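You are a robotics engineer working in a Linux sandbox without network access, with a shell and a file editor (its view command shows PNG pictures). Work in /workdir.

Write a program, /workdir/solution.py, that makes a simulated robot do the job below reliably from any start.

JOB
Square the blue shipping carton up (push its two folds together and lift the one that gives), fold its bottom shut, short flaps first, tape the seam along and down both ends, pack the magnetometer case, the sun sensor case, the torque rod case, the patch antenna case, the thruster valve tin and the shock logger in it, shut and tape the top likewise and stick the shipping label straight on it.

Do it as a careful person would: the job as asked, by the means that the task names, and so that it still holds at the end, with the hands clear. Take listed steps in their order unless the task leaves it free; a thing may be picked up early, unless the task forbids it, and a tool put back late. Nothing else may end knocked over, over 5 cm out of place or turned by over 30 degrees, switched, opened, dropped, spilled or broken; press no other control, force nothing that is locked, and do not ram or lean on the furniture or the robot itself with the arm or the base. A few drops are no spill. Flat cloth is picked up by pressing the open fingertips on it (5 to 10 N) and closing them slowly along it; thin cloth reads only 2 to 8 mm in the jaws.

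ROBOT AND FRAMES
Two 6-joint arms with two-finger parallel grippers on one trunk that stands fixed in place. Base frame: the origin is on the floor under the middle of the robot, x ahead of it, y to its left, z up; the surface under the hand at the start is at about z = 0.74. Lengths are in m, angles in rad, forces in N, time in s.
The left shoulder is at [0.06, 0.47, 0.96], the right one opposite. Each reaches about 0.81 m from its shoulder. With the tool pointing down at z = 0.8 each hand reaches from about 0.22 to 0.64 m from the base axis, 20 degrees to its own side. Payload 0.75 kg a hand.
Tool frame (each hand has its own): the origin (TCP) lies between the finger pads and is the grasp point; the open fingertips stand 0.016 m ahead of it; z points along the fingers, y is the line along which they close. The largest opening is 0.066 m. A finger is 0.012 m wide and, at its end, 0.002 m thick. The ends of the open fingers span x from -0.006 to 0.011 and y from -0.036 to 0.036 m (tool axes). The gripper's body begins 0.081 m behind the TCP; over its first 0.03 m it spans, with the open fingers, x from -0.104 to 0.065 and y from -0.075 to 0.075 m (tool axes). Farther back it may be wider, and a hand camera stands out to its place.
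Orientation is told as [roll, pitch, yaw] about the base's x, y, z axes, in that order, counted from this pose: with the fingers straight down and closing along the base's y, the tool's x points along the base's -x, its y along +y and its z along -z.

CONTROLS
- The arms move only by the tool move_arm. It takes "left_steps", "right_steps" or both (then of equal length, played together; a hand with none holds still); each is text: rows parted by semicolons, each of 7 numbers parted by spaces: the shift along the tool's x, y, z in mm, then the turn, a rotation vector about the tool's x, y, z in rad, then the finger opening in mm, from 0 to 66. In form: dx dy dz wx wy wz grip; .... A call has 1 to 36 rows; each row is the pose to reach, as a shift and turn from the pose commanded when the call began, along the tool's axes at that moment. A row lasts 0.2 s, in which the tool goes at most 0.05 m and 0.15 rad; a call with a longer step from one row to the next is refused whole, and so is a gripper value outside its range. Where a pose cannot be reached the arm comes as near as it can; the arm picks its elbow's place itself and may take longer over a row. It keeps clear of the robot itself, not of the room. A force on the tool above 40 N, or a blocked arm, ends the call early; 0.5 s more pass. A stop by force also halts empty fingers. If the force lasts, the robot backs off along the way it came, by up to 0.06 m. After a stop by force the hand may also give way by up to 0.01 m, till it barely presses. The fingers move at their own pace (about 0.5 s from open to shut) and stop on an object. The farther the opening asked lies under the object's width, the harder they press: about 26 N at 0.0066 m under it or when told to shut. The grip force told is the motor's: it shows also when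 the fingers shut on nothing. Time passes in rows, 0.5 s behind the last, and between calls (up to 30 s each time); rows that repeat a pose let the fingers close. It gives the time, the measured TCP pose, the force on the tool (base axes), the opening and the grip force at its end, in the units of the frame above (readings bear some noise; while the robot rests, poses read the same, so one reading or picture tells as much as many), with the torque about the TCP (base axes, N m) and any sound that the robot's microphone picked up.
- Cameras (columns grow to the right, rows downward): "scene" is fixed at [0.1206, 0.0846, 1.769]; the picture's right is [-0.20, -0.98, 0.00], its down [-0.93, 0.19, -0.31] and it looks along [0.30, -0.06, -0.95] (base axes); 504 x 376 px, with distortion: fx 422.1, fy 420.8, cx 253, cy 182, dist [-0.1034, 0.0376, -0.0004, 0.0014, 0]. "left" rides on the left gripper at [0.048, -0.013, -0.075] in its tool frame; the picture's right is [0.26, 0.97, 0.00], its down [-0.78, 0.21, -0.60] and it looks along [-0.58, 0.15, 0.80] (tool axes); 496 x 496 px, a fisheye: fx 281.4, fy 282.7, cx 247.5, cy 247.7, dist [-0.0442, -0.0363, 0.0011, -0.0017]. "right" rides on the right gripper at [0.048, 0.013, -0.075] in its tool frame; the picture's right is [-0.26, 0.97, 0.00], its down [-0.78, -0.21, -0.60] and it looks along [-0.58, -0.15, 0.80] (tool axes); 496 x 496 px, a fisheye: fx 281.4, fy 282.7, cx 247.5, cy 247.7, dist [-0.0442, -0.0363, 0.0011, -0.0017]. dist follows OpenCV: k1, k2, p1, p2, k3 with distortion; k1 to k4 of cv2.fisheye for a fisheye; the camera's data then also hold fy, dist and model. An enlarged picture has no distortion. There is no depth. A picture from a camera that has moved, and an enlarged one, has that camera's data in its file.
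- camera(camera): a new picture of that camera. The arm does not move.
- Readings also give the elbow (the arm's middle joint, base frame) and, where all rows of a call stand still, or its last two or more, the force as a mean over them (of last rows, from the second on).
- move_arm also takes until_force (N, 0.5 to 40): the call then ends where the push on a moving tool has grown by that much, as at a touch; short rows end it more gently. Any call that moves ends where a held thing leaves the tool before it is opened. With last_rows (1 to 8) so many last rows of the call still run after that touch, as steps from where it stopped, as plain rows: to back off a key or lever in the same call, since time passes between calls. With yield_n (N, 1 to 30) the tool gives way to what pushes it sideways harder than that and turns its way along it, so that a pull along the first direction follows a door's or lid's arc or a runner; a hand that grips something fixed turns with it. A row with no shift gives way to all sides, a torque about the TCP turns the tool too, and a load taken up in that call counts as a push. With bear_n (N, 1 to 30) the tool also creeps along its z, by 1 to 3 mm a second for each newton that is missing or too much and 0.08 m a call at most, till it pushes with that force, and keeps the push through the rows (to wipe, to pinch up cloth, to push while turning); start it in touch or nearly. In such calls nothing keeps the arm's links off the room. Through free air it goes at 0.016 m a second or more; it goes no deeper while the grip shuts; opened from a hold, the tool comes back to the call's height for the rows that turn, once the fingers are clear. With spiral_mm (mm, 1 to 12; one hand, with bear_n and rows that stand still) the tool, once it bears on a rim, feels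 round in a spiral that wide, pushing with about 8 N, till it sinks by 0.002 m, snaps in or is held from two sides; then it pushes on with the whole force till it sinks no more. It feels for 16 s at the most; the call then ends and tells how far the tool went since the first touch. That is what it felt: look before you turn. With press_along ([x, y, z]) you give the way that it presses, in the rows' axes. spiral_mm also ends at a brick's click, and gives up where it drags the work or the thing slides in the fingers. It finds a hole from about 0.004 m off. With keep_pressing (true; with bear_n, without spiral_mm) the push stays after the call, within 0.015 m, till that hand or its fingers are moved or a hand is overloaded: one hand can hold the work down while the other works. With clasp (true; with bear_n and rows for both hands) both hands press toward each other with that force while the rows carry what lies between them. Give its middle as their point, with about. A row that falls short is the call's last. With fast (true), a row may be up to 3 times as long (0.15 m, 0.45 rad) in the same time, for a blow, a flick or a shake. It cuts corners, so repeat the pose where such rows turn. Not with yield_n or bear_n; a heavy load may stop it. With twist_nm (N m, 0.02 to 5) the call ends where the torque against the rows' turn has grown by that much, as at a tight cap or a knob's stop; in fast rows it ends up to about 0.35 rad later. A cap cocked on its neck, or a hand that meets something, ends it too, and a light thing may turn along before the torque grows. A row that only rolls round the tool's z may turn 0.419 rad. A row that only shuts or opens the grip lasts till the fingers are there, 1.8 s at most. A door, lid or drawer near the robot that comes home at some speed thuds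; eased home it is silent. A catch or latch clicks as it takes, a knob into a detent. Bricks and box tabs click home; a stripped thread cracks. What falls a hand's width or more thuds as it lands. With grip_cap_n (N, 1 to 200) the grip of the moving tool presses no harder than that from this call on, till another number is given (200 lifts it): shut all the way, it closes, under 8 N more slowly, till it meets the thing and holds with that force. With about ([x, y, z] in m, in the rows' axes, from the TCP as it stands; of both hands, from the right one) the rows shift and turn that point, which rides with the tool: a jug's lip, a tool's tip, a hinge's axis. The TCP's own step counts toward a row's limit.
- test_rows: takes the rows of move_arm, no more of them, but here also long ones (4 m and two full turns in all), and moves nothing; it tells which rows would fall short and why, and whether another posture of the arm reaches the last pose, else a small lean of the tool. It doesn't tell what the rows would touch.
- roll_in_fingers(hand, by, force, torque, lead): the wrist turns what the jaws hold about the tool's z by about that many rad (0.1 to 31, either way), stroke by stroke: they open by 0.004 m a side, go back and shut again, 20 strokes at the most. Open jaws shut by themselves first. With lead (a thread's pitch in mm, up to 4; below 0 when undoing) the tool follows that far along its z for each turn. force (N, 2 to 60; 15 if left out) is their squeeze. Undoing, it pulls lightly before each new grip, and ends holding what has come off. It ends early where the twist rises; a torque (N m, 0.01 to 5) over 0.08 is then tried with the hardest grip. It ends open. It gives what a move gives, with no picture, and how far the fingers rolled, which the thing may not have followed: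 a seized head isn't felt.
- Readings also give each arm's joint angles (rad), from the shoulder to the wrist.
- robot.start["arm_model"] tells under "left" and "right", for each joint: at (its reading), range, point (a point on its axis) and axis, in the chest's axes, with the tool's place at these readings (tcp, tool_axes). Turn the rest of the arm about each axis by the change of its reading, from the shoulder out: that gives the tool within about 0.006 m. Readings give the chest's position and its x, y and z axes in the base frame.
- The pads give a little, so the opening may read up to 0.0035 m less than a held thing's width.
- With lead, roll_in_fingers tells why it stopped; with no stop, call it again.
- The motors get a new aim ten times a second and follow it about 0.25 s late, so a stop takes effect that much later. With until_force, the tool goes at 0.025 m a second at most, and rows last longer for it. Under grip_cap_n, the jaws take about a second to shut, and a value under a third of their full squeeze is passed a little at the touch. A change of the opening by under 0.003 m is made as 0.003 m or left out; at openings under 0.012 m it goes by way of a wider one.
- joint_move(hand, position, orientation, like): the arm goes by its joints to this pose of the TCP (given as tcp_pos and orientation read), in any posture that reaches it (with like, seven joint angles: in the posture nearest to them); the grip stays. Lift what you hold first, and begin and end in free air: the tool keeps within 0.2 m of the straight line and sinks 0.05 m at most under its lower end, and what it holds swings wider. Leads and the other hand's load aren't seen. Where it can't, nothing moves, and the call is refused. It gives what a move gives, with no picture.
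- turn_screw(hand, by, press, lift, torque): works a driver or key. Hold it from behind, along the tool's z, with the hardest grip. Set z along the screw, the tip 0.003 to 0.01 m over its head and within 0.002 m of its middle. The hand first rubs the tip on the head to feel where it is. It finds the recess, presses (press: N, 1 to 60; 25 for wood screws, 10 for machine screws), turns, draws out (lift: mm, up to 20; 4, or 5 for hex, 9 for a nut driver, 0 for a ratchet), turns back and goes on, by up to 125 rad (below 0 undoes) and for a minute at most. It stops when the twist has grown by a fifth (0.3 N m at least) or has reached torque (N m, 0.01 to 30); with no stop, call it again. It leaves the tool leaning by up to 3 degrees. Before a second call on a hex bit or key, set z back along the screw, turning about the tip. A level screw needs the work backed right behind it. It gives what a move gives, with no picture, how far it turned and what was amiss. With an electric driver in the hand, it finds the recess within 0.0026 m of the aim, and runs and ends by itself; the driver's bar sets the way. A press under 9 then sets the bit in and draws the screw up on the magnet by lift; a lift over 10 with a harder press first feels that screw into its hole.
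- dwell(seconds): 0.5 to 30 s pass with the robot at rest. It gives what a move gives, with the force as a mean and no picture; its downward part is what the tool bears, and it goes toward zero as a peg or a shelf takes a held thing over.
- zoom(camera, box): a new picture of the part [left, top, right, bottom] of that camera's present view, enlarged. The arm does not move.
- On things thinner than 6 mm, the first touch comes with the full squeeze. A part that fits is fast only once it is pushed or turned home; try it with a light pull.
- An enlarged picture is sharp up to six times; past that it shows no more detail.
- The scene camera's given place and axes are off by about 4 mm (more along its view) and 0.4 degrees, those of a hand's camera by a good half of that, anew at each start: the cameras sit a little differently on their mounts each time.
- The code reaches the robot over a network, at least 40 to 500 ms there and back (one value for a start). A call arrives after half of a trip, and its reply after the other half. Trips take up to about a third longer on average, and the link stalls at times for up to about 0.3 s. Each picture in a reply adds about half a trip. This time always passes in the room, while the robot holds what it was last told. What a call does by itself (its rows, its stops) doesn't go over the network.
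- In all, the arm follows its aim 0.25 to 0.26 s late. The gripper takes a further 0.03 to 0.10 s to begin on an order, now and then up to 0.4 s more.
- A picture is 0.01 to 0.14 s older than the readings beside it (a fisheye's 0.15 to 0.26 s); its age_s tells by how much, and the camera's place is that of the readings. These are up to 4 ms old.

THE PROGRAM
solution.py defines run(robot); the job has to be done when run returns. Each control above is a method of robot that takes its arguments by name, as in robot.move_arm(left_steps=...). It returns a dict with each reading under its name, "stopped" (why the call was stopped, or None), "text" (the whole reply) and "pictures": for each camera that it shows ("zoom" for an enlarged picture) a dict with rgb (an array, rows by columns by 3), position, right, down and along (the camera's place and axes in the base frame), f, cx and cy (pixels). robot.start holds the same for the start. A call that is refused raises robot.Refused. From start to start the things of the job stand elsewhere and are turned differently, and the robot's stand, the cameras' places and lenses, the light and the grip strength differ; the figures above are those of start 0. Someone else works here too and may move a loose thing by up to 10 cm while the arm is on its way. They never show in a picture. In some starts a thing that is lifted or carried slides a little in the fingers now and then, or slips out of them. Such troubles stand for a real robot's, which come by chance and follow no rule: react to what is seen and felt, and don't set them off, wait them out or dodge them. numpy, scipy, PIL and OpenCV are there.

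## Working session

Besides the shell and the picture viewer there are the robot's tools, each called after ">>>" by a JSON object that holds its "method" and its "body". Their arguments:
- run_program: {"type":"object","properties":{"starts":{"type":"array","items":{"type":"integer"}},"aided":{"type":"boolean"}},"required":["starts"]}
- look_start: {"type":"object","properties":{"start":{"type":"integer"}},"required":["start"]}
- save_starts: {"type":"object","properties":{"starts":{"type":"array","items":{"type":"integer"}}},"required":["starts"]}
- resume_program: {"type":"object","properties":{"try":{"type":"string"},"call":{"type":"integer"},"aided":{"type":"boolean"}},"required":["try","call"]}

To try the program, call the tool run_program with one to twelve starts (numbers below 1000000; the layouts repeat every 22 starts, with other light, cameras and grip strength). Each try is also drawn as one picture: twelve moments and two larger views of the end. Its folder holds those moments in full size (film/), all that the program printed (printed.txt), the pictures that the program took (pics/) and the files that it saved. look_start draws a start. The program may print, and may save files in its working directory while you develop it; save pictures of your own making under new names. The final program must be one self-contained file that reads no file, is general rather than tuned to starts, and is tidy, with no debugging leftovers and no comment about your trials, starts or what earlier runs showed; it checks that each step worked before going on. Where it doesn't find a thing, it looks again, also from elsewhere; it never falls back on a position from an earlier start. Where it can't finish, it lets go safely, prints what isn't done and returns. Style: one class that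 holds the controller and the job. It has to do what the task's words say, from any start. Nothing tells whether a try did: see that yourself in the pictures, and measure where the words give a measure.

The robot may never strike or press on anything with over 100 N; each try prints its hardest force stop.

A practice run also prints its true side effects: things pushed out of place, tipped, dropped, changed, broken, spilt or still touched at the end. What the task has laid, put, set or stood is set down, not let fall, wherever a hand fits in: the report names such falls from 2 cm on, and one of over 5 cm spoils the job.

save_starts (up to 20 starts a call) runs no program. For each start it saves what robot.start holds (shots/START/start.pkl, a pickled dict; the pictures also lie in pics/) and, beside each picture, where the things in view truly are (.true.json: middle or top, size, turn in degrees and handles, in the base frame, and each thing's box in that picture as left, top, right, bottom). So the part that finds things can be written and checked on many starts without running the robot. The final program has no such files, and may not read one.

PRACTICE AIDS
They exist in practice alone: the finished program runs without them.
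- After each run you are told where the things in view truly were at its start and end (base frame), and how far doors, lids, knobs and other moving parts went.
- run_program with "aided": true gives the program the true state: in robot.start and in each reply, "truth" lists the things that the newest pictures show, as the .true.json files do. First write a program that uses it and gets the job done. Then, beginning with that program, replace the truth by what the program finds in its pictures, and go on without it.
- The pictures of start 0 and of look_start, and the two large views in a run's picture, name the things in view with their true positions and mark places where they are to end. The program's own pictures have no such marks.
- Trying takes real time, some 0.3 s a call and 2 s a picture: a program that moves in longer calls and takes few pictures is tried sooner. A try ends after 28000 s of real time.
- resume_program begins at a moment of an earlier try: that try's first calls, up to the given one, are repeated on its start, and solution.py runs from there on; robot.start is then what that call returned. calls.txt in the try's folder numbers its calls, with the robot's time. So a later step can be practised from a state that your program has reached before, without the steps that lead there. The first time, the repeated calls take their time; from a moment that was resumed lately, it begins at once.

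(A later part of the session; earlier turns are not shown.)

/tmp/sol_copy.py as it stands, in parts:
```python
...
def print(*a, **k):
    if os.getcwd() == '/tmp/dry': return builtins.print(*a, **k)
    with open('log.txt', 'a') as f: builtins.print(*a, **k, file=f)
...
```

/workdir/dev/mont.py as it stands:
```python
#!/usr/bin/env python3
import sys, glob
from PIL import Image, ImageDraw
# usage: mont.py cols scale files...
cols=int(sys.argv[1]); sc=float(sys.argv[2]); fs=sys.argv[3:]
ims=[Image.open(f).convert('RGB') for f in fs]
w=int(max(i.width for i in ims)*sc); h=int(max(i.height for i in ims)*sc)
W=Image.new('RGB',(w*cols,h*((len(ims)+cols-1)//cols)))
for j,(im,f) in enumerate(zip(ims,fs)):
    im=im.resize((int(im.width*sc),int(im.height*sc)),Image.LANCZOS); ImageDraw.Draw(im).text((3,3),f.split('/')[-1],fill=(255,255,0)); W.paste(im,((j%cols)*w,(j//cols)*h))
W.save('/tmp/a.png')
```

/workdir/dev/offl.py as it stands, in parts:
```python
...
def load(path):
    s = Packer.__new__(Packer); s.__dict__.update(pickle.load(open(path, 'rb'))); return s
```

View /tmp/a.png

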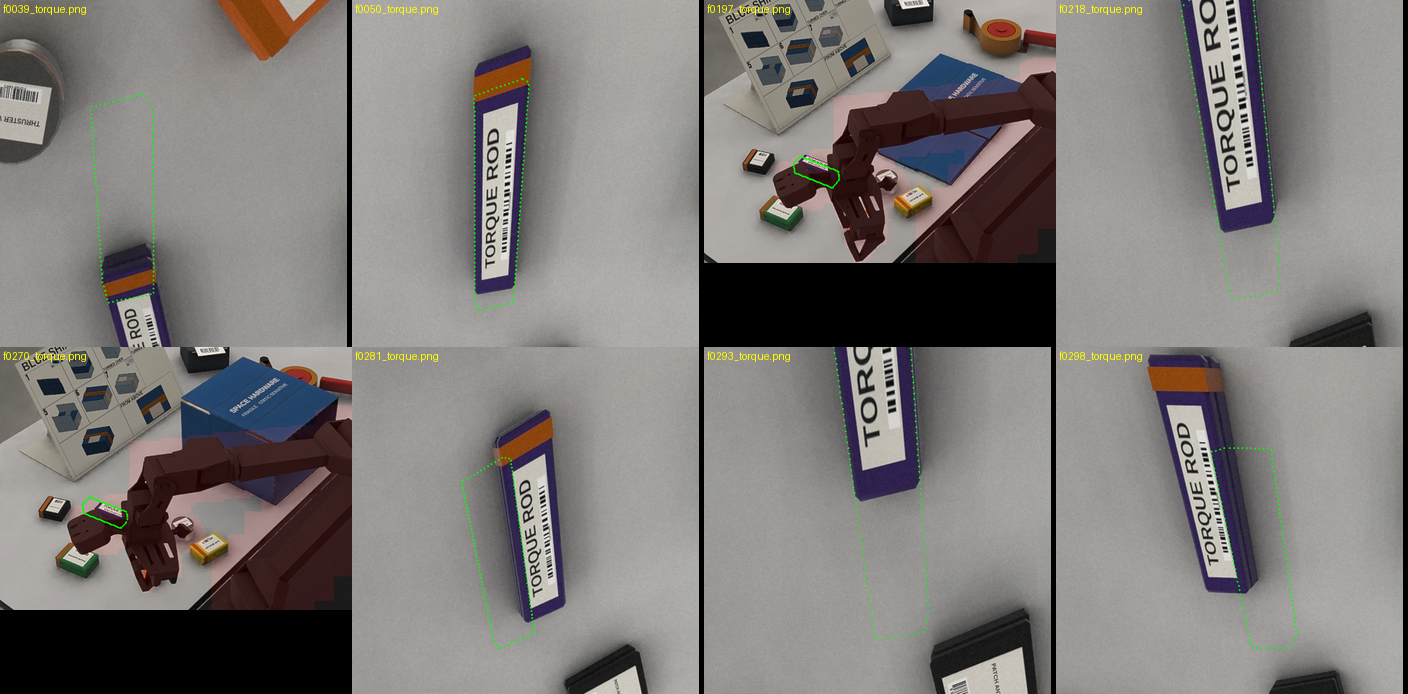

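```bash
cd /workdir/runs/133_start138; sed -n 1,130p log.txt | cut -c1-170; head -30 calls.txt | cut -c1-260
```

```text
== go
== 0 find the things
  [6] fit carton scene 0.84 [ 0.427 -0.034  0.74 ] 95.2 [2. 0. 0. 0. 0.] 
  [9] fit magnetometer scene 0.84 [0.488 0.452 0.754] 10.4  
  [10] fit sun scene 0.21 [0.309 0.253 0.753] 51.2  
  [11] fit sun scene 0.38 [0.491 0.453 0.753] 11.3  
  [12] fit sun scene 0.27 [0.263 0.265 0.753] 76.3  
  [19] fit sun scene 0.55 [0.299 0.255 0.753] 78.2  
  [39] fit torque left 0.21 [0.477 0.335 0.754] 174.4  [-0.   0.1  0.1  0.8  0.6  0.9]
  [50] fit torque left 0.87 [0.542 0.348 0.754] 6.3  [-0.1  0.3  0.2  0.5  0.8  0.1]
  [51] fit patch scene 1.00 [0.641 0.371 0.751] 21.6  
  [52] fit thruster scene 0.31 [0.604 0.397 0.756] 0.0  
  [53] fit thruster scene 0.00 [ 0.714 -0.233  0.756] 0.0  
  [54] fit thruster scene 0.12 [0.445 0.474 0.756] 0.0  
  [55] fit thruster scene 0.36 [0.674 0.204 0.756] 0.0  
  [63] fit thruster scene 0.35 [0.603 0.395 0.756] 0.0  
  [64] fit thruster scene 0.16 [0.446 0.474 0.756] 0.0  
  [65] fit thruster scene 0.40 [0.673 0.275 0.756] 0.0  
  [66] fit thruster scene 0.26 [ 0.697 -0.245  0.756] 0.0  
  [74] fit thruster left 0.08 [0.506 0.343 0.756] 0.0  [-0.2  0.2  0.1  0.8  1.   0.1]
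  [76] fit thruster left 0.11 [0.429 0.284 0.756] 0.0  [-0.1  0.3  0.2  0.4  0.9 -0. ]
  [84] fit thruster left 1.00 [0.404 0.289 0.756] 0.0  [-0.2  0.2  0.   0.7  1.   0.3]
  [85] fit shock scene 0.39 [ 0.736 -0.048  0.75 ] 147.1  
  [86] fit shock scene 0.41 [0.653 0.371 0.75 ] 113.0  
  [87] fit shock scene 0.35 [0.739 0.108 0.75 ] 130.7  
  [88] fit shock scene 0.00 [ 0.739 -0.097  0.75 ] 140.0  
  [96] fit shock scene 0.40 [ 0.738 -0.049  0.75 ] 147.1  
  [97] fit shock scene 0.37 [0.739 0.108 0.75 ] 130.7  
  [98] fit shock scene 0.41 [0.653 0.371 0.75 ] 112.6  
  [99] fit shock scene 0.40 [ 0.745 -0.104  0.75 ] 145.2  
  [107] fit shock left 0.26 [0.515 0.33  0.75 ] 97.0  [-0.1  0.2  0.   0.8  0.8 -0.2]
  [109] fit shock left 0.22 [0.49  0.357 0.75 ] 95.4  [-0.2  0.2  0.   0.7  1.1  0.1]
  [111] fit shock left 0.24 [0.492 0.326 0.75 ] 94.7  [-0.2  0.2  0.   0.6  1.2  0.5]
  [119] fit shock left 0.36 [0.339 0.32  0.75 ] 162.4  [-0.2  0.2  0.   0.7  0.9  0.5]
  [121] fit shock left 0.31 [0.338 0.352 0.75 ] 71.5  [-0.2  0.2  0.1  0.7  0.8  0.5]
  [123] fit shock left 0.23 [0.495 0.334 0.75 ] 4.6  [-0.1  0.2  0.   0.6  1.1  0.1]
  [128] fit shock left 0.16 [0.74  0.152 0.75 ] 7.8  [-0.3  0.1  0.   0.6  1.2  0.4]
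  [136] fit shock left 0.26 [0.721 0.163 0.75 ] 138.5  [-0.2  0.1  0.1  0.7  0.7  0.6]
  [138] fit shock left 0.14 [0.708 0.154 0.75 ] 177.9  [-0.3  0.   0.   0.6  1.5  1. ]
  [146] fit shock left 0.24 [0.502 0.353 0.75 ] 7.5  [-0.2  0.1  0.   0.9  1.  -0.2]
  [148] fit shock left 0.21 [0.455 0.348 0.75 ] -176.4  [-0.3  0.1  0.   0.7  1.2  1. ]
  [156] fit shock left 0.26 [ 0.73  -0.068  0.75 ] 145.1  [-0.2  0.1  0.1  0.9  0.8  0.9]
  [158] fit shock left 0.56 [ 0.749 -0.03   0.75 ] 70.1  [-0.5 -0.1  0.1  1.1  1.1  1.6]
  [160] fit tape scene 0.87 [ 0.453 -0.388  0.769] 21.9  
  [161] fit shipping scene 0.08 [ 0.651 -0.353  0.815] -49.4  
  [162] fit shipping scene 0.38 [ 0.363 -0.202  0.815] 3.0  
  [163] fit shipping scene 0.34 [ 0.395 -0.429  0.815] 21.8  
  [169] fit shipping scene 1.00 [ 0.754 -0.319  0.815] -38.1  
  [170] fit instruction scene 0.95 [0.684 0.062 0.742] 0.4  
 truth None 
checkpoint s0 call 170
== 1 check the arms by their cameras
  [173] fit carton left 0.83 [ 0.431 -0.028  0.74 ] 95.0 [2. 0. 0. 0. 0.] [ 0.4 -0.2 -0.2 -3.7  0.5 -3.8]
  [176] fit carton left 0.97 [ 0.432 -0.03   0.74 ] 94.7 [2. 0. 0. 0. 0.] [ 1.7  0.4 -0.3 -5.2  0.8 -2.4]
  [179] fit carton left 0.96 [ 0.428 -0.032  0.74 ] 95.1 [2. 0. 0. 0. 0.] [ 1.9  0.4 -0.6 -5.9  0.6 -3. ]
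  [182] fit carton left 0.99 [ 0.429 -0.032  0.74 ] 95.0 [2. 0. 0. 0. 0.] [ 2.   0.3 -0.7 -6.6  1.1 -1.8]
  [186] fit carton right 1.00 [ 0.431 -0.031  0.74 ] 95.2 [2. 0. 0. 0. 0.] [-0.3 -0.1  0.1 -0.9 -0.5  4.2]
  [189] fit carton right 0.99 [ 0.432 -0.03   0.74 ] 95.2 [2. 0. 0. 0. 0.] [-0.1 -0.1  0.1 -1.  -0.9  4.4]
  [192] fit carton right 1.00 [ 0.431 -0.029  0.74 ] 95.0 [2. 0. 0. 0. 0.] [ 0.1 -0.3  0.4 -0.9 -1.   4.9]
  [195] fit carton right 1.00 [ 0.431 -0.029  0.74 ] 95.1 [2. 0. 0. 0. 0.] [ 0.2 -0.1  0.5 -1.2 -1.1  4.8]
 truth None 
checkpoint s1 call 196
== 2 make room
  [197] fit magnetometer scene 0.87 [0.491 0.455 0.754] 10.5  
  [197] fit sun scene 1.04 [0.303 0.258 0.753] 77.5  
  [197] fit torque scene 0.00 [0.522 0.32  0.754] 10.1  
  [198] fit torque scene 0.00 [0.522 0.32  0.754] 10.1  
  [211] fit torque left 0.22 [0.439 0.299 0.754] -174.8  [ 2.3  0.3 -0.6 -6.2  1.1 -1.8]
  [213] fit torque left 0.22 [0.487 0.267 0.754] 95.4  [ 2.3  0.3 -0.6 -6.2  1.1 -1.8]
  [218] fit torque left 0.70 [0.551 0.317 0.754] 9.9  [ 2.3  0.2 -0.7 -6.   1.2 -1.7]
  [197] fit patch scene 0.68 [0.645 0.375 0.751] 21.7  
  [197] fit thruster scene 0.00 [0.385 0.256 0.756] 0.0  
  [219] fit thruster scene 1.02 [0.382 0.251 0.756] 0.0  
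  [197] fit shock scene 0.06 [ 0.749 -0.032  0.75 ] 83.9  
  [220] fit shock scene 0.00 [ 0.745 -0.032  0.75 ] 83.6  
  [222] fit shock scene 0.36 [0.742 0.113 0.75 ] 132.7  
  [223] fit shock scene 0.23 [0.762 0.094 0.75 ] 139.3  
  [224] fit shock scene 0.10 [0.884 0.028 0.75 ] 129.0  
  [227] fit shock scene 0.69 [ 0.898 -0.013  0.75 ] -128.6  
  [197] fit tape scene 0.90 [ 0.457 -0.381  0.769] 21.8  
   why ['T', 0.036, 0] right 
   why ['T', 0.036, 0] right 
   why ['T', 0.036, 0] right 
   why ['T', 0.036, -12] right 
   why ['T', 0.036, -12] right 
   why ['T', 0.036, -12] right 
 truth None 
checkpoint s2 call 227
== 3 square the carton up
  [228] fit carton scene 1.00 [ 0.432 -0.03   0.746] 95.3 [1. 0. 0. 1. 0.] 
  easiest take the magnetometer case ['T', 0.05, 0] {'l': (1.0, [-0.0, 0.4, 1.7, 0.0, 1.0, -0.2])}
  easiest take the sun sensor case ['T', 0.045, 0] {'l': (0.88, [-0.8, -0.0, 2.4, 0.2, 0.6, -2.4])}
  easiest take the torque rod case ['T', 0.028, 0] {'l': (1.0, [-0.3, 0.7, 1.3, 0.0, 1.2, -0.5])}
  easiest take the patch antenna case ['T', 0.052, -12] {'l': (0.85, [-0.2, 0.8, 1.1, 0.1, 1.1, -0.6])}
  easiest take the thruster valve tin ['T', 0.048, 0] {'l': (0.85, [-0.6, 0.3, 1.9, 0.0, 0.9, -2.7])}
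  easiest reach the folds [-0.035, 28, 0, 0, 0, 0] {'l': (0.98, [-0.4, 0.5, 1.8, -0.7, 0.7, 0.0])}
  easiest reach the folds [0.035, 28, -25, 0, 0, 0] {'r': (0.99, [0.4, 0.3, 2.1, 0.8, 0.5, 0.1])}
  [232] fit carton left 1.00 [ 0.432 -0.03   0.746] 96.2 [1. 0. 0. 1. 0.] [ 2.4  0.2 -0.8 -6.5  1.6 -1.9]
  [234] fit carton right 1.03 [ 0.431 -0.029  0.746] 95.1 [1. 0. 0. 1. 0.] [ 0.1 -0.1  0.3 -1.1 -0.8  4.8]
[235] t=312 mv | l [0.447 0.192 0.746] e[1 0 0] F[-5  3  3] g0.0/23 | r [ 0.418 -0.235  0.757] e[-3  0 -1] F[-1  0  2] g36.0
[236] t=314 mv | l [0.448 0.191 0.741] e[ 2 -1  1] F[-4  3  3] g0.0/23 | r [ 0.419 -0.235  0.75 ] e[-1  0  0] F[-5 -3  5] g36.0
[237] t=315 mv | l [0.448 0.191 0.741] e[ 2 -1  2] F[-6  4  7] g0.0/23 | r [ 0.421 -0.233  0.75 ] e[1 2 2] F[-4 -3  6] g36.0
[238] t=316 mv | l [0.449 0.191 0.741] e[ 2 -1  4] F[-8  6 11] g0.0/22 | r [ 0.422 -0.232  0.75 ] e[1 2 4] F[-7 -4 10] g36.0
[239] t=319 mv | l [0.447 0.182 0.743] e[0 0 0] F[-4  4  2] g0.0/23 | r [ 0.42  -0.225  0.757] e[ 1 -1  0] F[-4 -3  2] g36.0
[240] t=321 mv | l [0.452 0.178 0.747] e[ 9 19 -6] F[ 1 17 -3] g0.0/23 | r [ 0.417 -0.219  0.757] e[  6 -16  -5] F[ -3 -17  -3] g38.2/7
[241] t=324 mv | l [0.45  0.179 0.746] e[ 6 15 -5] F[3 8 0] g0.0/23 | r [ 0.412 -0.204  0.822] e[  4 -10  -2] F[ -1 -11  -2] g37.1/4
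SPAN 0.00798002522028568
[242] t=332 mv | l [0.446 0.18  0.753] e[ 1  7 -3] F[1 3 1] g0.0/23 | r [ 0.402 -0.096  0.917] e[ 7 -2  8] F[-3 -6  6] g36.0
[243] t=334 mv | l [0.449 0.18  0.744] e[2 1 0] F[-4  3  2] g0.0/23 | r [ 0.413 -0.176  0.869] e[-1 -1 -1] F[0 0 2] g36.0
[244] t=338 mv | l [0.444 0.231 0.824] e[0 1 0] F[ 6 -3 -2] g0.0/23 | r [ 0.417 -0.225  0.948] e[ 0  0 -1] F[ 0  0 -4] g36.0
  [247] fit carton scene 1.04 [ 0.417 -0.022  0.779] 89.9 [21.  0.  0.  0.  0.] 
  easiest reach the folds [-0.035, 28, 0, 0.097, 0, 1] {'l': (0.99, [-0.4, 0.6, 1.8, -0.7, 0.7, 0.1])}
  easiest reach the folds [0, 28, 0, 0.097, 0, 1] {'r': (0.99, [0.4, 0.3, 1.9, 0.6, 0.8, -0.0])}
  [251] fit carton left 1.00 [ 0.416 -0.021  0.779] 90.7 [21.  0.  0.  0.  0.] [ 2.4  0.3 -0.9 -6.4  1.6 -1.7]
  [253] fit carton right 1.01 [ 0.416 -0.021  0.779] 89.9 [22. -0. -0.  1.  1.] [ 0.1 -0.2  0.2 -1.1 -0.8  4.6]
[254] t=363 mv | l [0.452 0.193 0.743] e[ 0 -1  1] F[-5  2  3] g0.0/23 | r [ 0.416 -0.214  0.797] e[-1  0  1] F[2 0 2] g36.0
[255] t=364 mv | l [0.452 0.179 0.745] e[ 4  8 -2] F[-6 11  3] g0.0/23 | r [ 0.416 -0.2    0.798] e[ 3 -6  1] F[ -6 -11   4] g36.7/2
[256] t=371 mv | l [0.454 0.088 0.749] e[ 7 13 -7] F[ 2  8 -1] g0.0/22 | r [ 0.413 -0.149  0.908] e[10  4 26] F[-4 -7 20] g40.0/11
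[257] t=375 mv | l [0.454 0.139 0.829] e[0 1 0] F[ 5 -4 -4] g0.0/23 | r [ 0.413 -0.148  0.907] e[10  5 25] F[-4 -6 19] g39.2/9
[260] t=390 mv | l [0.15  0.61  1.042] e[-1 -2 -1] F[2 2 1] g0.0/22 | r [ 0.42  -0.041  0.861] e[11  6 33] F[ -4 -10  20] g36.7
[261] t=393 mv | l [0.149 0.609 1.042] e[-1 -2 -1] F[0 2 0] g0.0/23 | r [ 0.409 -0.129  0.896] e[0 3 6] F[5 5 3] g36.7
[262] t=395 mv | l [0.149 0.609 1.042] e[-1 -2 -1] F[1 2 0] g0.0/23 | r [ 0.415 -0.157  0.906] e[0 1 1] F[5 3 0] g36.4
[263] t=397 mv | l [0.149 0.609 1.042] e[-1 -2 -1] F[1 1 1] g0.0/23 | r [ 0.415 -0.206  0.985] e[0 1 0] F[ 0  0 -4] g36.4
  [265] fit carton scene 0.96 [ 0.413 -0.066  0.828] 89.2 [92. -0. -0.  0.  0.] 
  [268] fit carton left 0.98 [ 0.412 -0.068  0.828] 88.7 [91. -0.  0.  0.  0.] [ 2.5  0.2 -0.9 -6.7  1.6 -1.7]
 truth None 
checkpoint s3 call 269
== 4 stand it bottom up
  [270] fit magnetometer scene 0.91 [0.492 0.456 0.754] 10.6  
  [270] fit sun scene 1.02 [0.304 0.259 0.753] 77.4  
1 0.9 s joint_move
2 1.9 s joint_move
3 5.2 s move_arm
4 11.9 s move_arm
5 12.2 s zoom
6 12.9 s zoom
7 13.6 s zoom
8 14.1 s zoom
9 14.8 s zoom
10 15.8 s zoom
11 16.4 s zoom
12 17.1 s zoom
13 17.7 s zoom
14 18.2 s zoom
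15 18.7 s zoom
16 19.2 s zoom
17 19.7 s zoom
18 20.2 s zoom
19 21.3 s zoom
20 22.2 s zoom
21 22.8 s zoom
22 23.2 s zoom
23 23.7 s zoom
24 24.2 s zoom
25 24.6 s zoom
26 31.0 s move_arm
27 32.3 s dwell
28 32.6 s zoom
29 34.3 s move_arm
30 35.7 s dwell
```

```bash
cd /workdir; python3 - <<'EOF'
import json,glob,re
seen={}
for f in glob.glob('runs/*/pics/000_scene.json')+glob.glob('shots/*/pics/000_scene.json'):
    m=re.search(r'start(\d+)|shots/(\d+)',f); k=int(m.group(1) or m.group(2))
    d=json.load(open(f)); seen[k]=d
import numpy as np
P=np.array([d['position'] for d in seen.values()]); print(len(P), P.min(0), P.max(0), P.mean(0), P.std(0))
for k,d in sorted(seen.items(), key=lambda kv:-kv[1]['position'][1])[:10]: print(k, d['position'], np.round(d['along'],2), d['f'])
for k,d in sorted(seen.items(), key=lambda kv:kv[1]['position'][1])[:8]: print(k, d['position'], np.round(d['along'],2), d['f'])
print(sorted(round(p[1],2) for p in P))
print(sorted(round(p[2],2) for p in P))
print(sorted(round(p[0],2) for p in P))
EOF
python3 dev/mont.py 2 1.3 runs/133_start138/pics/000_scene.png runs/133_start138/pics/007_zoom.png
```

```text
108 [-0.3727 -0.7966  1.3843] [0.3183 1.1532 2.1679] [0.16925278 0.04263056 1.86614444] [0.10485414 0.2861771  0.16778779]
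138 [-0.3727, 1.1532, 1.8844] [ 0.49 -0.61 -0.62] 468.1
143 [0.2459, 0.7472, 1.4335] [ 0.17 -0.7  -0.69] 420.3
21 [0.2414, 0.723, 1.4372] [ 0.21 -0.72 -0.66] 423.5
17 [0.2515, 0.7073, 1.4846] [ 0.19 -0.66 -0.72] 372.6
27 [0.0457, 0.3816, 2.1323] [ 0.32 -0.24 -0.92] 468.1
72 [0.2522, 0.3582, 1.781] [ 0.18 -0.25 -0.95] 310.3
5 [0.176, 0.3385, 1.8051] [ 0.25 -0.31 -0.92] 403.5
6 [0.2619, 0.3344, 1.7915] [ 0.23 -0.29 -0.93] 392.3
100 [0.1978, 0.3133, 1.7662] [ 0.27 -0.22 -0.94] 367.1
44 [0.0582, 0.3105, 2.0787] [ 0.28 -0.25 -0.93] 468.1
4 [0.2893, -0.7966, 1.3843] [ 0.27  0.77 -0.57] 394.5
105 [0.0608, -0.7099, 1.9435] [ 0.31  0.51 -0.8 ] 468.1
92 [0.1811, -0.7094, 1.4789] [ 0.26  0.68 -0.68] 380.3
135 [0.1032, -0.6723, 1.9445] [ 0.32  0.47 -0.82] 468.1
39 [0.0714, -0.6205, 1.5397] [ 0.4   0.55 -0.73] 399.8
106 [0.3183, -0.5947, 1.6698] [ 0.16  0.54 -0.83] 396.8
82 [0.31, -0.4597, 1.7751] [ 0.15  0.38 -0.91] 328.2
18 [0.2965, -0.3663, 1.7954] [ 0.18  0.29 -0.94] 417.6
[np.float64(-0.8), np.float64(-0.71), np.float64(-0.71), np.float64(-0.67), np.float64(-0.62), np.float64(-0.59), np.float64(-0.46), np.float64(-0.37), np.float64(-0.31), np.float64(-0.29), np.float64(-0.28), np.float64(-0.24), np.float64(-0.24), np.float64(-0.23), np.float64(-0.23), np.float64(-0.19), np.float64(-0.18), np.float64(-0.17), np.float64(-0.16), np.float64(-0.12), np.float64(-0.11), np.float64(-0.11), np.float64(-0.11), np.float64(-0.09), np.float64(-0.09), np.float64(-0.08), np.float64(-0.07), np.float64(-0.07), np.float64(-0.06), np.float64(-0.06), np.float64(-0.06), np.float64(-0.06), np.float64(-0.06), np.float64(-0.05), np.float64(-0.04), np.float64(-0.04), np.float64(-0.04), np.float64(-0.02), np.float64(-0.01), np.float64(-0.01), np.float64(0.0), np.float64(-0.0), np.float64(-0.0), np.float64(-0.0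), np.float64(-0.0), np.float64(0.01), np.float64(0.01), np.float64(0.02), np.float64(0.02), np.float64(0.05), np.float64(0.05), np.float64(0.05), np.float64(0.05), np.float64(0.06), np.float64(0.06), np.float64(0.07), np.float64(0.08), np.float64(0.09), np.float64(0.09), np.float64(0.11), np.float64(0.11), np.float64(0.11), np.float64(0.12), np.float64(0.12), np.float64(0.12), np.float64(0.12), np.float64(0.13), np.float64(0.13), np.float64(0.14), np.float64(0.15), np.float64(0.15), np.float64(0.15), np.float64(0.16), np.float64(0.16), np.float64(0.16), np.float64(0.17), np.float64(0.17), np.float64(0.18), np.float64(0.18), np.float64(0.19), np.float64(0.19), np.float64(0.19), np.float64(0.2), np.float64(0.21), np.float64(0.21), np.float64(0.21), np.float64(0.21), np.float64(0.22), np.float64(0.22), np.float64(0.24), np.float64(0.24), np.float64(0.27), np.float64(0.27), np.float64(0.27), np.float64(0.28), np.float64(0.29), np.float64(0.29), np.float64(0.29), np.float64(0.31), np.float64(0.31), np.float64(0.33), np.float64(0.34), np.float64(0.36), np.float64(0.38), np.float64(0.71), np.float64(0.72), np.float64(0.75), np.float64(1.15)]
[np.float64(1.38), np.float64(1.43), np.float64(1.44), np.float64(1.48), np.float64(1.48), np.float64(1.54), np.float64(1.67), np.float64(1.76), np.float64(1.77), np.float64(1.77), np.float64(1.77), np.float64(1.77), np.float64(1.78), np.float64(1.78), np.float64(1.78), np.float64(1.78), np.float64(1.79), np.float64(1.79), np.float64(1.79), np.float64(1.79), np.float64(1.79), np.float64(1.79), np.float64(1.79), np.float64(1.79), np.float64(1.8), np.float64(1.8), np.float64(1.8), np.float64(1.8), np.float64(1.8), np.float64(1.8), np.float64(1.8), np.float64(1.8), np.float64(1.8), np.float64(1.8), np.float64(1.81), np.float64(1.81), np.float64(1.81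), np.float64(1.81), np.float64(1.81), np.float64(1.81), np.float64(1.81), np.float64(1.81), np.float64(1.81), np.float64(1.82), np.float64(1.82), np.float64(1.82), np.float64(1.82), np.float64(1.82), np.float64(1.82), np.float64(1.82), np.float64(1.82), np.float64(1.82), np.float64(1.82), np.float64(1.82), np.float64(1.82), np.float64(1.82), np.float64(1.82), np.float64(1.82), np.float64(1.83), np.float64(1.83), np.float64(1.83), np.float64(1.83), np.float64(1.83), np.float64(1.83), np.float64(1.83), np.float64(1.83), np.float64(1.83), np.float64(1.83), np.float64(1.84), np.float64(1.84), np.float64(1.84), np.float64(1.84), np.float64(1.84), np.float64(1.84), np.float64(1.84), np.float64(1.84), np.float64(1.85), np.float64(1.85), np.float64(1.85), np.float64(1.87), np.float64(1.87), np.float64(1.88), np.float64(1.94), np.float64(1.94), np.float64(2.08), np.float64(2.1), np.float64(2.11), np.float64(2.11), np.float64(2.11), np.float64(2.11), np.float64(2.12), np.float64(2.13), np.float64(2.13), np.float64(2.13), np.float64(2.13), np.float64(2.13), np.float64(2.13), np.float64(2.14), np.float64(2.14), np.float64(2.14), np.float64(2.15), np.float64(2.15), np.float64(2.15), np.float64(2.15), np.float64(2.16), np.float64(2.16), np.float64(2.16), np.float64(2.17)]
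[np.float64(-0.37), np.float64(-0.06), np.float64(-0.06), np.float64(-0.04), np.float64(-0.01), np.float64(0.01), np.float64(0.01), np.float64(0.03), np.float64(0.03), np.float64(0.04), np.float64(0.05), np.float64(0.05), np.float64(0.05), np.float64(0.05), np.float64(0.05), np.float64(0.05), np.float64(0.06), np.float64(0.06), np.float64(0.07), np.float64(0.07), np.float64(0.07), np.float64(0.08), np.float64(0.08), np.float64(0.09), np.float64(0.1), np.float64(0.1), np.float64(0.1), np.float64(0.1), np.float64(0.1), np.float64(0.11), np.float64(0.11), np.float64(0.12), np.float64(0.12), np.float64(0.12), np.float64(0.13), np.float64(0.13), np.float64(0.13), np.float64(0.14), np.float64(0.15), np.float64(0.15), np.float64(0.16), np.float64(0.16), np.float64(0.17), np.float64(0.17), np.float64(0.18), np.float64(0.18), np.float64(0.18), np.float64(0.18), np.float64(0.18), np.float64(0.19), np.float64(0.19), np.float64(0.19), np.float64(0.19), np.float64(0.19), np.float64(0.2), np.float64(0.2), np.float64(0.2), np.float64(0.2), np.float64(0.21), np.float64(0.21), np.float64(0.21), np.float64(0.21), np.float64(0.21), np.float64(0.22), np.float64(0.22), np.float64(0.22), np.float64(0.22), np.float64(0.22), np.float64(0.22), np.float64(0.22), np.float64(0.23), np.float64(0.23), np.float64(0.23), np.float64(0.23), np.float64(0.23), np.float64(0.24), np.float64(0.24), np.float64(0.24), np.float64(0.24), np.float64(0.24), np.float64(0.24), np.float64(0.25), np.float64(0.25), np.float64(0.25), np.float64(0.25), np.float64(0.25), np.float64(0.25), np.float64(0.26), np.float64(0.26), np.float64(0.26), np.float64(0.26), np.float64(0.27), np.float64(0.27), np.float64(0.27), np.float64(0.27), np.float64(0.28), np.float64(0.28), np.float64(0.28), np.float64(0.28), np.float64(0.29), np.float64(0.29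), np.float64(0.29), np.float64(0.29), np.float64(0.3), np.float64(0.3), np.float64(0.3), np.float64(0.31), np.float64(0.32)]
```

View /tmp/a.png

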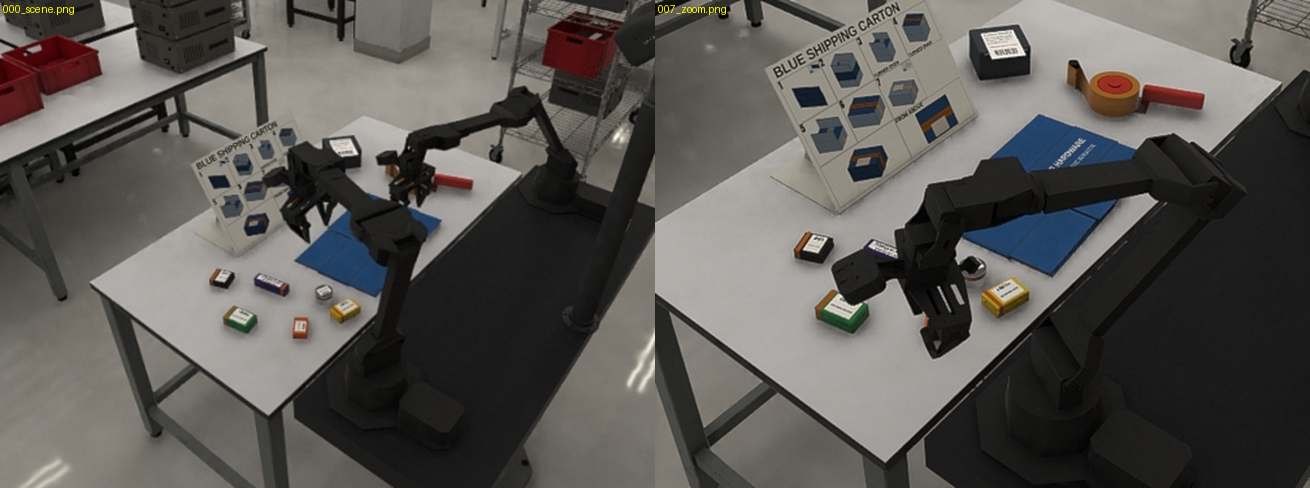

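>>> {"method": "save_starts", "body": {"starts": [1000,1001,1002,1003,1004,1005,1006,1007,1008,1009,1010,1011,1012,1013,1014,1015,1016,1017,1018,1019]}}

```text
shots/1000: start.pkl, pics/000_scene.true.json, pics/000_right.true.json, pics/000_left.true.json
shots/1001: start.pkl, pics/000_scene.true.json, pics/000_right.true.json, pics/000_left.true.json
shots/1002: start.pkl, pics/000_scene.true.json, pics/000_right.true.json, pics/000_left.true.json
shots/1003: start.pkl, pics/000_scene.true.json, pics/000_right.true.json, pics/000_left.true.json
shots/1004: start.pkl, pics/000_scene.true.json, pics/000_right.true.json, pics/000_left.true.json
shots/1005: start.pkl, pics/000_scene.true.json, pics/000_right.true.json, pics/000_left.true.json
shots/1006: start.pkl, pics/000_scene.true.json, pics/000_right.true.json, pics/000_left.true.json
shots/1007: start.pkl, pics/000_scene.true.json, pics/000_right.true.json, pics/000_left.true.json
shots/1008: start.pkl, pics/000_scene.true.json, pics/000_right.true.json, pics/000_left.true.json
shots/1009: start.pkl, pics/000_scene.true.json, pics/000_right.true.json, pics/000_left.true.json
shots/1010: start.pkl, pics/000_scene.true.json, pics/000_right.true.json, pics/000_left.true.json
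shots/1011: start.pkl, pics/000_scene.true.json, pics/000_right.true.json, pics/000_left.true.json
shots/1012: start.pkl, pics/000_scene.true.json, pics/000_right.true.json, pics/000_left.true.json
shots/1013: start.pkl, pics/000_scene.true.json, pics/000_right.true.json, pics/000_left.true.json
shots/1014: start.pkl, pics/000_scene.true.json, pics/000_right.true.json, pics/000_left.true.json
shots/1015: start.pkl, pics/000_scene.true.json, pics/000_right.true.json, pics/000_left.true.json
shots/1016: start.pkl, pics/000_scene.true.json, pics/000_right.true.json, pics/000_left.true.json
shots/1017: start.pkl, pics/000_scene.true.json, pics/000_right.true.json, pics/000_left.true.json
shots/1018: start.pkl, pics/000_scene.true.json, pics/000_right.true.json, pics/000_left.true.json
shots/1019: start.pkl, pics/000_scene.true.json, pics/000_right.true.json, pics/000_left.true.json
```

```bash
cd /workdir; cat runs/133_start138/pics/280_zoom.json; ls runs/133_start138/pics | sed -n '150,175p' | tr '\n' ' '; sed -n 270,300p runs/133_start138/calls.txt | tr '\n' ';'; sed -n 95,160p src/05_shapes.py
```

```text
134_zoom.png 138_zoom.json 138_zoom.png 140_zoom.json 140_zoom.png 142_zoom.json 142_zoom.png 145_zoom.json 145_zoom.png 148_zoom.json 148_zoom.png 150_zoom.json 150_zoom.png 154_zoom.json 154_zoom.png 157_zoom.json 157_zoom.png 159_zoom.json 159_zoom.png 162_zoom.json 162_zoom.png 165_zoom.json 165_zoom.png 169_zoom.json 169_zoom.png 171_zoom.json 270 414.4 s zoom;271 415.4 s zoom;272 416.1 s zoom;273 416.7 s zoom;274 421.4 s move_arm;275 422.7 s dwell;276 423.0 s zoom;277 424.8 s move_arm;278 426.1 s dwell;279 426.4 s zoom;280 428.0 s dwell;281 428.4 s zoom;282 430.1 s dwell;283 430.5 s zoom;284 432.9 s move_arm;285 434.2 s dwell;286 434.6 s zoom;287 436.2 s dwell;288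 436.5 s zoom;289 438.8 s move_arm;290 440.2 s dwell;291 440.5 s zoom;292 442.0 s dwell;293 442.4 s zoom;294 444.6 s move_arm;295 446.0 s dwell;296 446.3 s zoom;297 447.9 s dwell;298 448.2 s zoom;299 450.0 s dwell;300 450.4 s zoom;
def carton_boxes(shear, upper, lower):
    """Each side's wall, upper and lower flap, for the angle between the walls and the angles of the flaps."""
    side = WIDTH * heading(shear)
    nooks = np.array([vec(x * LENGTH, 0, 0) + y * side for x, y in ((-1, -1), (1, -1), (1, 1), (-1, 1))]) / 2
    boxes = []
    for i, (a, b) in enumerate(zip(nooks, np.roll(nooks, -1, 0))):
        along = unit(b - a)
        out = vec(along[1], -along[0], 0)
        middle = (a + b + out * CARD) / 2
        boxes.append([middle, (b - a) / 2 + along * 0.001, UP * HINGE[i % 2], out * CARD / 2])
        for z, angle in ((UP, upper[i]), (-UP, lower)):
            flap = (z * math.cos(angle) - out * math.sin(angle)) * FLAP / 2
            boxes.append([middle + z * HINGE[i % 2] + flap, (b - a) / 2 - along * NOTCH[i % 2], flap,
                          (out * math.cos(angle) + z * math.sin(angle)) * CARD / 2])
    return np.array(boxes)


CARTON, GUN, TAPE, LABEL, BOARD = "carton", "tape gun", "tape", "shipping label", "instruction board"
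ITEMS = {"magnetometer case": (0.075, 0.05, 0.028), "sun sensor case": (0.07, 0.045, 0.026),
         "torque rod case": (0.1, 0.028, 0.028), "patch antenna case": (0.055, 0.052, 0.022),
         "thruster valve tin": (0.048, 0.048, 0.032), "shock logger": (0.06, 0.036, 0.02)}
MAGNETOMETER, SUN_SENSOR, ROD, ANTENNA, TIN, LOGGER = ITEMS
SLOTS = {MAGNETOMETER: (-0.074, -0.036), SUN_SENSOR: (0.007, -0.036), ANTENNA: (0.079, -0.036),
         ROD: (-0.062, 0.028), TIN: (0.02, 0.033), LOGGER: (0.081, 0.03)}  # their places on the carton's floor
PITCHES = (0, -12, 12, -24, 24, -36, -45)  # the hand's leans, in degrees, with which they may be taken
LABEL_SIZE = (0.114, 0.076, 0.0004)
DROOP = 14  # the degrees by which the label, held by one end, hangs below the line of the fingers

# The two drawings of the finished carton at the foot of the instruction board, by which that board is found.
BOARD_FIGURES = np.vstack([box((0, -0.1, 0.045), (0.0004, 0.095, 0.069)),
                           [[(0, 0.101, 0.0495), (0, 0.0313, 0.0117), (0, 0, 0.0145), (0, 0.0163, -0.012)]]])

# The tape gun's frame has x from its handle to its roller, and z up while it lies right side up.
ROLL, ROLLER, NOSE = vec(0.037, 0.01, 0), vec(0.141, -0.049, 0), vec(0.145, -0.05, -0.029)
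HANDLE_END = vec(-0.085, -0.0175, 0)
GUN_PITCH, DANGLING = 50, 114  # the degrees by which it dips when held for taping, and when hung by its handle's end
STEEP = 70  # the steepest that it is tipped onto its nose
GUN_GRASP = facing((-0.046, -0.0175, -0.01), -UP, x=(1, 0, 0))
GUN_HOLD = turned(GUN_GRASP, (0, -rad(GUN_PITCH), 0), backed(GUN_GRASP, TIP)[:3, 3])

# Each thing's boxes, those of them whose outline is looked for, and the height of its middle over the table.
SHAPES = {name: box((0, 0, 0), size) for name, size in ITEMS.items()}
SHAPES[TIN] = drum((0, 0, 0), ITEMS[TIN][0] / 2, ITEMS[TIN][2])
SHAPES[LABEL] = box((0, 0, 0), LABEL_SIZE)
SHAPES[BOARD] = placed(pitched(29), box((0.05, 0, 0.15), (0.1, 0.42, 0.305)))
SHAPES[GUN] = np.vstack([box((-0.0866, -0.017, 0.001), (0.13, 0.0185, 0.03)), drum(ROLL, 0.053, 0.0535),
                         drum(ROLLER, 0.0115, 0.0565, 8),
                         placed(upright((0.092, 0.016, 0), rad(-61)), box((0, 0, 0), (0.078, 0.001, 0.053))),
                         placed(upright((0.13, -0.029, 0), rad(-29)), box((0, 0, 0), (0.045, 0.001, 0.053)))])
OUTLINES = {**SHAPES, **{name: box((0, 0, 0), np.subtract(size, 0.0016)) for name, size in ITEMS.items()},
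            TIN: drum((0, 0, ITEMS[TIN][2] / 2 - 0.0005), ITEMS[TIN][0] / 2, 0.001),
            BOARD: placed(pitched(29), BOARD_FIGURES)}
HEIGHTS = {GUN: 0.029, LABEL: 0.075, BOARD: 0.002, **{name: size[2] / 2 for name, size in ITEMS.items()}}

# The label's feeder, in the label's frame; the robot's own stand; the corners of the part of the table to search.
FEEDER = box((0.028, 0, -0.039), (0.125, 0.125, 0.074))
PLATFORM = np.vstack([box((-0.12, 0, 0.533), (0.6, 1.4, 0.6)), box((-0.27, 0, 1.3), (0.16, 0.16, 1))])
WORKTOP = ((0.2, -0.72), (0.85, 0.72))


def ways_to_lie(name):
    """The poses in which a thing that falls may come to rest on the table."""
    turns = {GUN: [pitched(-21.6) @ rolled(-90), pitched(-6.7) @ rolled(90), pitched(-3.6) @ rolled(180)], TIN: []}
    turns = [pose(), *turns.get(name, [rolled(90), pitched(90)])]
    return [shifted(T, UP * (TABLE - corners(placed(T, SHAPES[name]))[..., 2].min())) for T in turns]cat: runs/133_start138/pics/280_zoom.json: No such file or directory
```

>>> {"method": "save_starts", "body": {"starts": [1020,1021,1022,1023,1024,1025,1026,1027,1028,1029,1030,1031,1032,1033,1034,1035,1036,1037,1038,1039]}}

```text
shots/1020: start.pkl, pics/000_scene.true.json, pics/000_right.true.json, pics/000_left.true.json
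shots/1021: start.pkl, pics/000_scene.true.json, pics/000_right.true.json, pics/000_left.true.json
shots/1022: start.pkl, pics/000_scene.true.json, pics/000_right.true.json, pics/000_left.true.json
shots/1023: start.pkl, pics/000_scene.true.json, pics/000_right.true.json, pics/000_left.true.json
shots/1024: start.pkl, pics/000_scene.true.json, pics/000_right.true.json, pics/000_left.true.json
shots/1025: start.pkl, pics/000_scene.true.json, pics/000_right.true.json, pics/000_left.true.json
shots/1026: start.pkl, pics/000_scene.true.json, pics/000_right.true.json, pics/000_left.true.json
shots/1027: start.pkl, pics/000_scene.true.json, pics/000_right.true.json, pics/000_left.true.json
shots/1028: start.pkl, pics/000_scene.true.json, pics/000_right.true.json, pics/000_left.true.json
shots/1029: start.pkl, pics/000_scene.true.json, pics/000_right.true.json, pics/000_left.true.json
shots/1030: start.pkl, pics/000_scene.true.json, pics/000_right.true.json, pics/000_left.true.json
shots/1031: start.pkl, pics/000_scene.true.json, pics/000_right.true.json, pics/000_left.true.json
shots/1032: start.pkl, pics/000_scene.true.json, pics/000_right.true.json, pics/000_left.true.json
shots/1033: start.pkl, pics/000_scene.true.json, pics/000_right.true.json, pics/000_left.true.json
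shots/1034: start.pkl, pics/000_scene.true.json, pics/000_right.true.json, pics/000_left.true.json
shots/1035: start.pkl, pics/000_scene.true.json, pics/000_right.true.json, pics/000_left.true.json
shots/1036: start.pkl, pics/000_scene.true.json, pics/000_right.true.json, pics/000_left.true.json
shots/1037: start.pkl, pics/000_scene.true.json, pics/000_right.true.json, pics/000_left.true.json
shots/1038: start.pkl, pics/000_scene.true.json, pics/000_right.true.json, pics/000_left.true.json
shots/1039: start.pkl, pics/000_scene.true.json, pics/000_right.true.json, pics/000_left.true.json
```

>>> {"method": "save_starts", "body": {"starts": [1040,1041,1042,1043,1044,1045,1046,1047,1048,1049,1050,1051,1052,1053,1054,1055,1056,1057,1058,1059]}}

```text
shots/1040: start.pkl, pics/000_scene.true.json, pics/000_right.true.json, pics/000_left.true.json
shots/1041: start.pkl, pics/000_scene.true.json, pics/000_right.true.json, pics/000_left.true.json
shots/1042: start.pkl, pics/000_scene.true.json, pics/000_right.true.json, pics/000_left.true.json
shots/1043: start.pkl, pics/000_scene.true.json, pics/000_right.true.json, pics/000_left.true.json
shots/1044: start.pkl, pics/000_scene.true.json, pics/000_right.true.json, pics/000_left.true.json
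shots/1045: start.pkl, pics/000_scene.true.json, pics/000_right.true.json, pics/000_left.true.json
shots/1046: start.pkl, pics/000_scene.true.json, pics/000_right.true.json, pics/000_left.true.json
shots/1047: start.pkl, pics/000_scene.true.json, pics/000_right.true.json, pics/000_left.true.json
shots/1048: start.pkl, pics/000_scene.true.json, pics/000_right.true.json, pics/000_left.true.json
shots/1049: start.pkl, pics/000_scene.true.json, pics/000_right.true.json, pics/000_left.true.json
shots/1050: start.pkl, pics/000_scene.true.json, pics/000_right.true.json, pics/000_left.true.json
shots/1051: start.pkl, pics/000_scene.true.json, pics/000_right.true.json, pics/000_left.true.json
shots/1052: start.pkl, pics/000_scene.true.json, pics/000_right.true.json, pics/000_left.true.json
shots/1053: start.pkl, pics/000_scene.true.json, pics/000_right.true.json, pics/000_left.true.json
shots/1054: start.pkl, pics/000_scene.true.json, pics/000_right.true.json, pics/000_left.true.json
shots/1055: start.pkl, pics/000_scene.true.json, pics/000_right.true.json, pics/000_left.true.json
shots/1056: start.pkl, pics/000_scene.true.json, pics/000_right.true.json, pics/000_left.true.json
shots/1057: start.pkl, pics/000_scene.true.json, pics/000_right.true.json, pics/000_left.true.json
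shots/1058: start.pkl, pics/000_scene.true.json, pics/000_right.true.json, pics/000_left.true.json
shots/1059: start.pkl, pics/000_scene.true.json, pics/000_right.true.json, pics/000_left.true.json
```

>>> {"method": "save_starts", "body": {"starts": [1060,1061,1062,1063,1064,1065,1066,1067,1068,1069,1070,1071,1072,1073,1074,1075,1076,1077,1078,1079]}}

```text
shots/1060: start.pkl, pics/000_scene.true.json, pics/000_right.true.json, pics/000_left.true.json
shots/1061: start.pkl, pics/000_scene.true.json, pics/000_right.true.json, pics/000_left.true.json
shots/1062: start.pkl, pics/000_scene.true.json, pics/000_right.true.json, pics/000_left.true.json
shots/1063: start.pkl, pics/000_scene.true.json, pics/000_right.true.json, pics/000_left.true.json
shots/1064: start.pkl, pics/000_scene.true.json, pics/000_right.true.json, pics/000_left.true.json
shots/1065: start.pkl, pics/000_scene.true.json, pics/000_right.true.json, pics/000_left.true.json
shots/1066: start.pkl, pics/000_scene.true.json, pics/000_right.true.json, pics/000_left.true.json
shots/1067: start.pkl, pics/000_scene.true.json, pics/000_right.true.json, pics/000_left.true.json
shots/1068: start.pkl, pics/000_scene.true.json, pics/000_right.true.json, pics/000_left.true.json
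shots/1069: start.pkl, pics/000_scene.true.json, pics/000_right.true.json, pics/000_left.true.json
shots/1070: start.pkl, pics/000_scene.true.json, pics/000_right.true.json, pics/000_left.true.json
shots/1071: start.pkl, pics/000_scene.true.json, pics/000_right.true.json, pics/000_left.true.json
shots/1072: start.pkl, pics/000_scene.true.json, pics/000_right.true.json, pics/000_left.true.json
shots/1073: start.pkl, pics/000_scene.true.json, pics/000_right.true.json, pics/000_left.true.json
shots/1074: start.pkl, pics/000_scene.true.json, pics/000_right.true.json, pics/000_left.true.json
shots/1075: start.pkl, pics/000_scene.true.json, pics/000_right.true.json, pics/000_left.true.json
shots/1076: start.pkl, pics/000_scene.true.json, pics/000_right.true.json, pics/000_left.true.json
shots/1077: start.pkl, pics/000_scene.true.json, pics/000_right.true.json, pics/000_left.true.json
shots/1078: start.pkl, pics/000_scene.true.json, pics/000_right.true.json, pics/000_left.true.json
shots/1079: start.pkl, pics/000_scene.true.json, pics/000_right.true.json, pics/000_left.true.json
```

>>> {"method": "save_starts", "body": {"starts": [1080,1081,1082,1083,1084,1085,1086,1087,1088,1089,1090,1091,1092,1093,1094,1095,1096,1097,1098,1099]}}

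```text
shots/1080: start.pkl, pics/000_scene.true.json, pics/000_right.true.json, pics/000_left.true.json
shots/1081: start.pkl, pics/000_scene.true.json, pics/000_right.true.json, pics/000_left.true.json
shots/1082: start.pkl, pics/000_scene.true.json, pics/000_right.true.json, pics/000_left.true.json
shots/1083: start.pkl, pics/000_scene.true.json, pics/000_right.true.json, pics/000_left.true.json
shots/1084: start.pkl, pics/000_scene.true.json, pics/000_right.true.json, pics/000_left.true.json
shots/1085: start.pkl, pics/000_scene.true.json, pics/000_right.true.json, pics/000_left.true.json
shots/1086: start.pkl, pics/000_scene.true.json, pics/000_right.true.json, pics/000_left.true.json
shots/1087: start.pkl, pics/000_scene.true.json, pics/000_right.true.json, pics/000_left.true.json
shots/1088: start.pkl, pics/000_scene.true.json, pics/000_right.true.json, pics/000_left.true.json
shots/1089: start.pkl, pics/000_scene.true.json, pics/000_right.true.json, pics/000_left.true.json
shots/1090: start.pkl, pics/000_scene.true.json, pics/000_right.true.json, pics/000_left.true.json
shots/1091: start.pkl, pics/000_scene.true.json, pics/000_right.true.json, pics/000_left.true.json
shots/1092: start.pkl, pics/000_scene.true.json, pics/000_right.true.json, pics/000_left.true.json
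shots/1093: start.pkl, pics/000_scene.true.json, pics/000_right.true.json, pics/000_left.true.json
shots/1094: start.pkl, pics/000_scene.true.json, pics/000_right.true.json, pics/000_left.true.json
shots/1095: start.pkl, pics/000_scene.true.json, pics/000_right.true.json, pics/000_left.true.json
shots/1096: start.pkl, pics/000_scene.true.json, pics/000_right.true.json, pics/000_left.true.json
shots/1097: start.pkl, pics/000_scene.true.json, pics/000_right.true.json, pics/000_left.true.json
shots/1098: start.pkl, pics/000_scene.true.json, pics/000_right.true.json, pics/000_left.true.json
shots/1099: start.pkl, pics/000_scene.true.json, pics/000_right.true.json, pics/000_left.true.json
```

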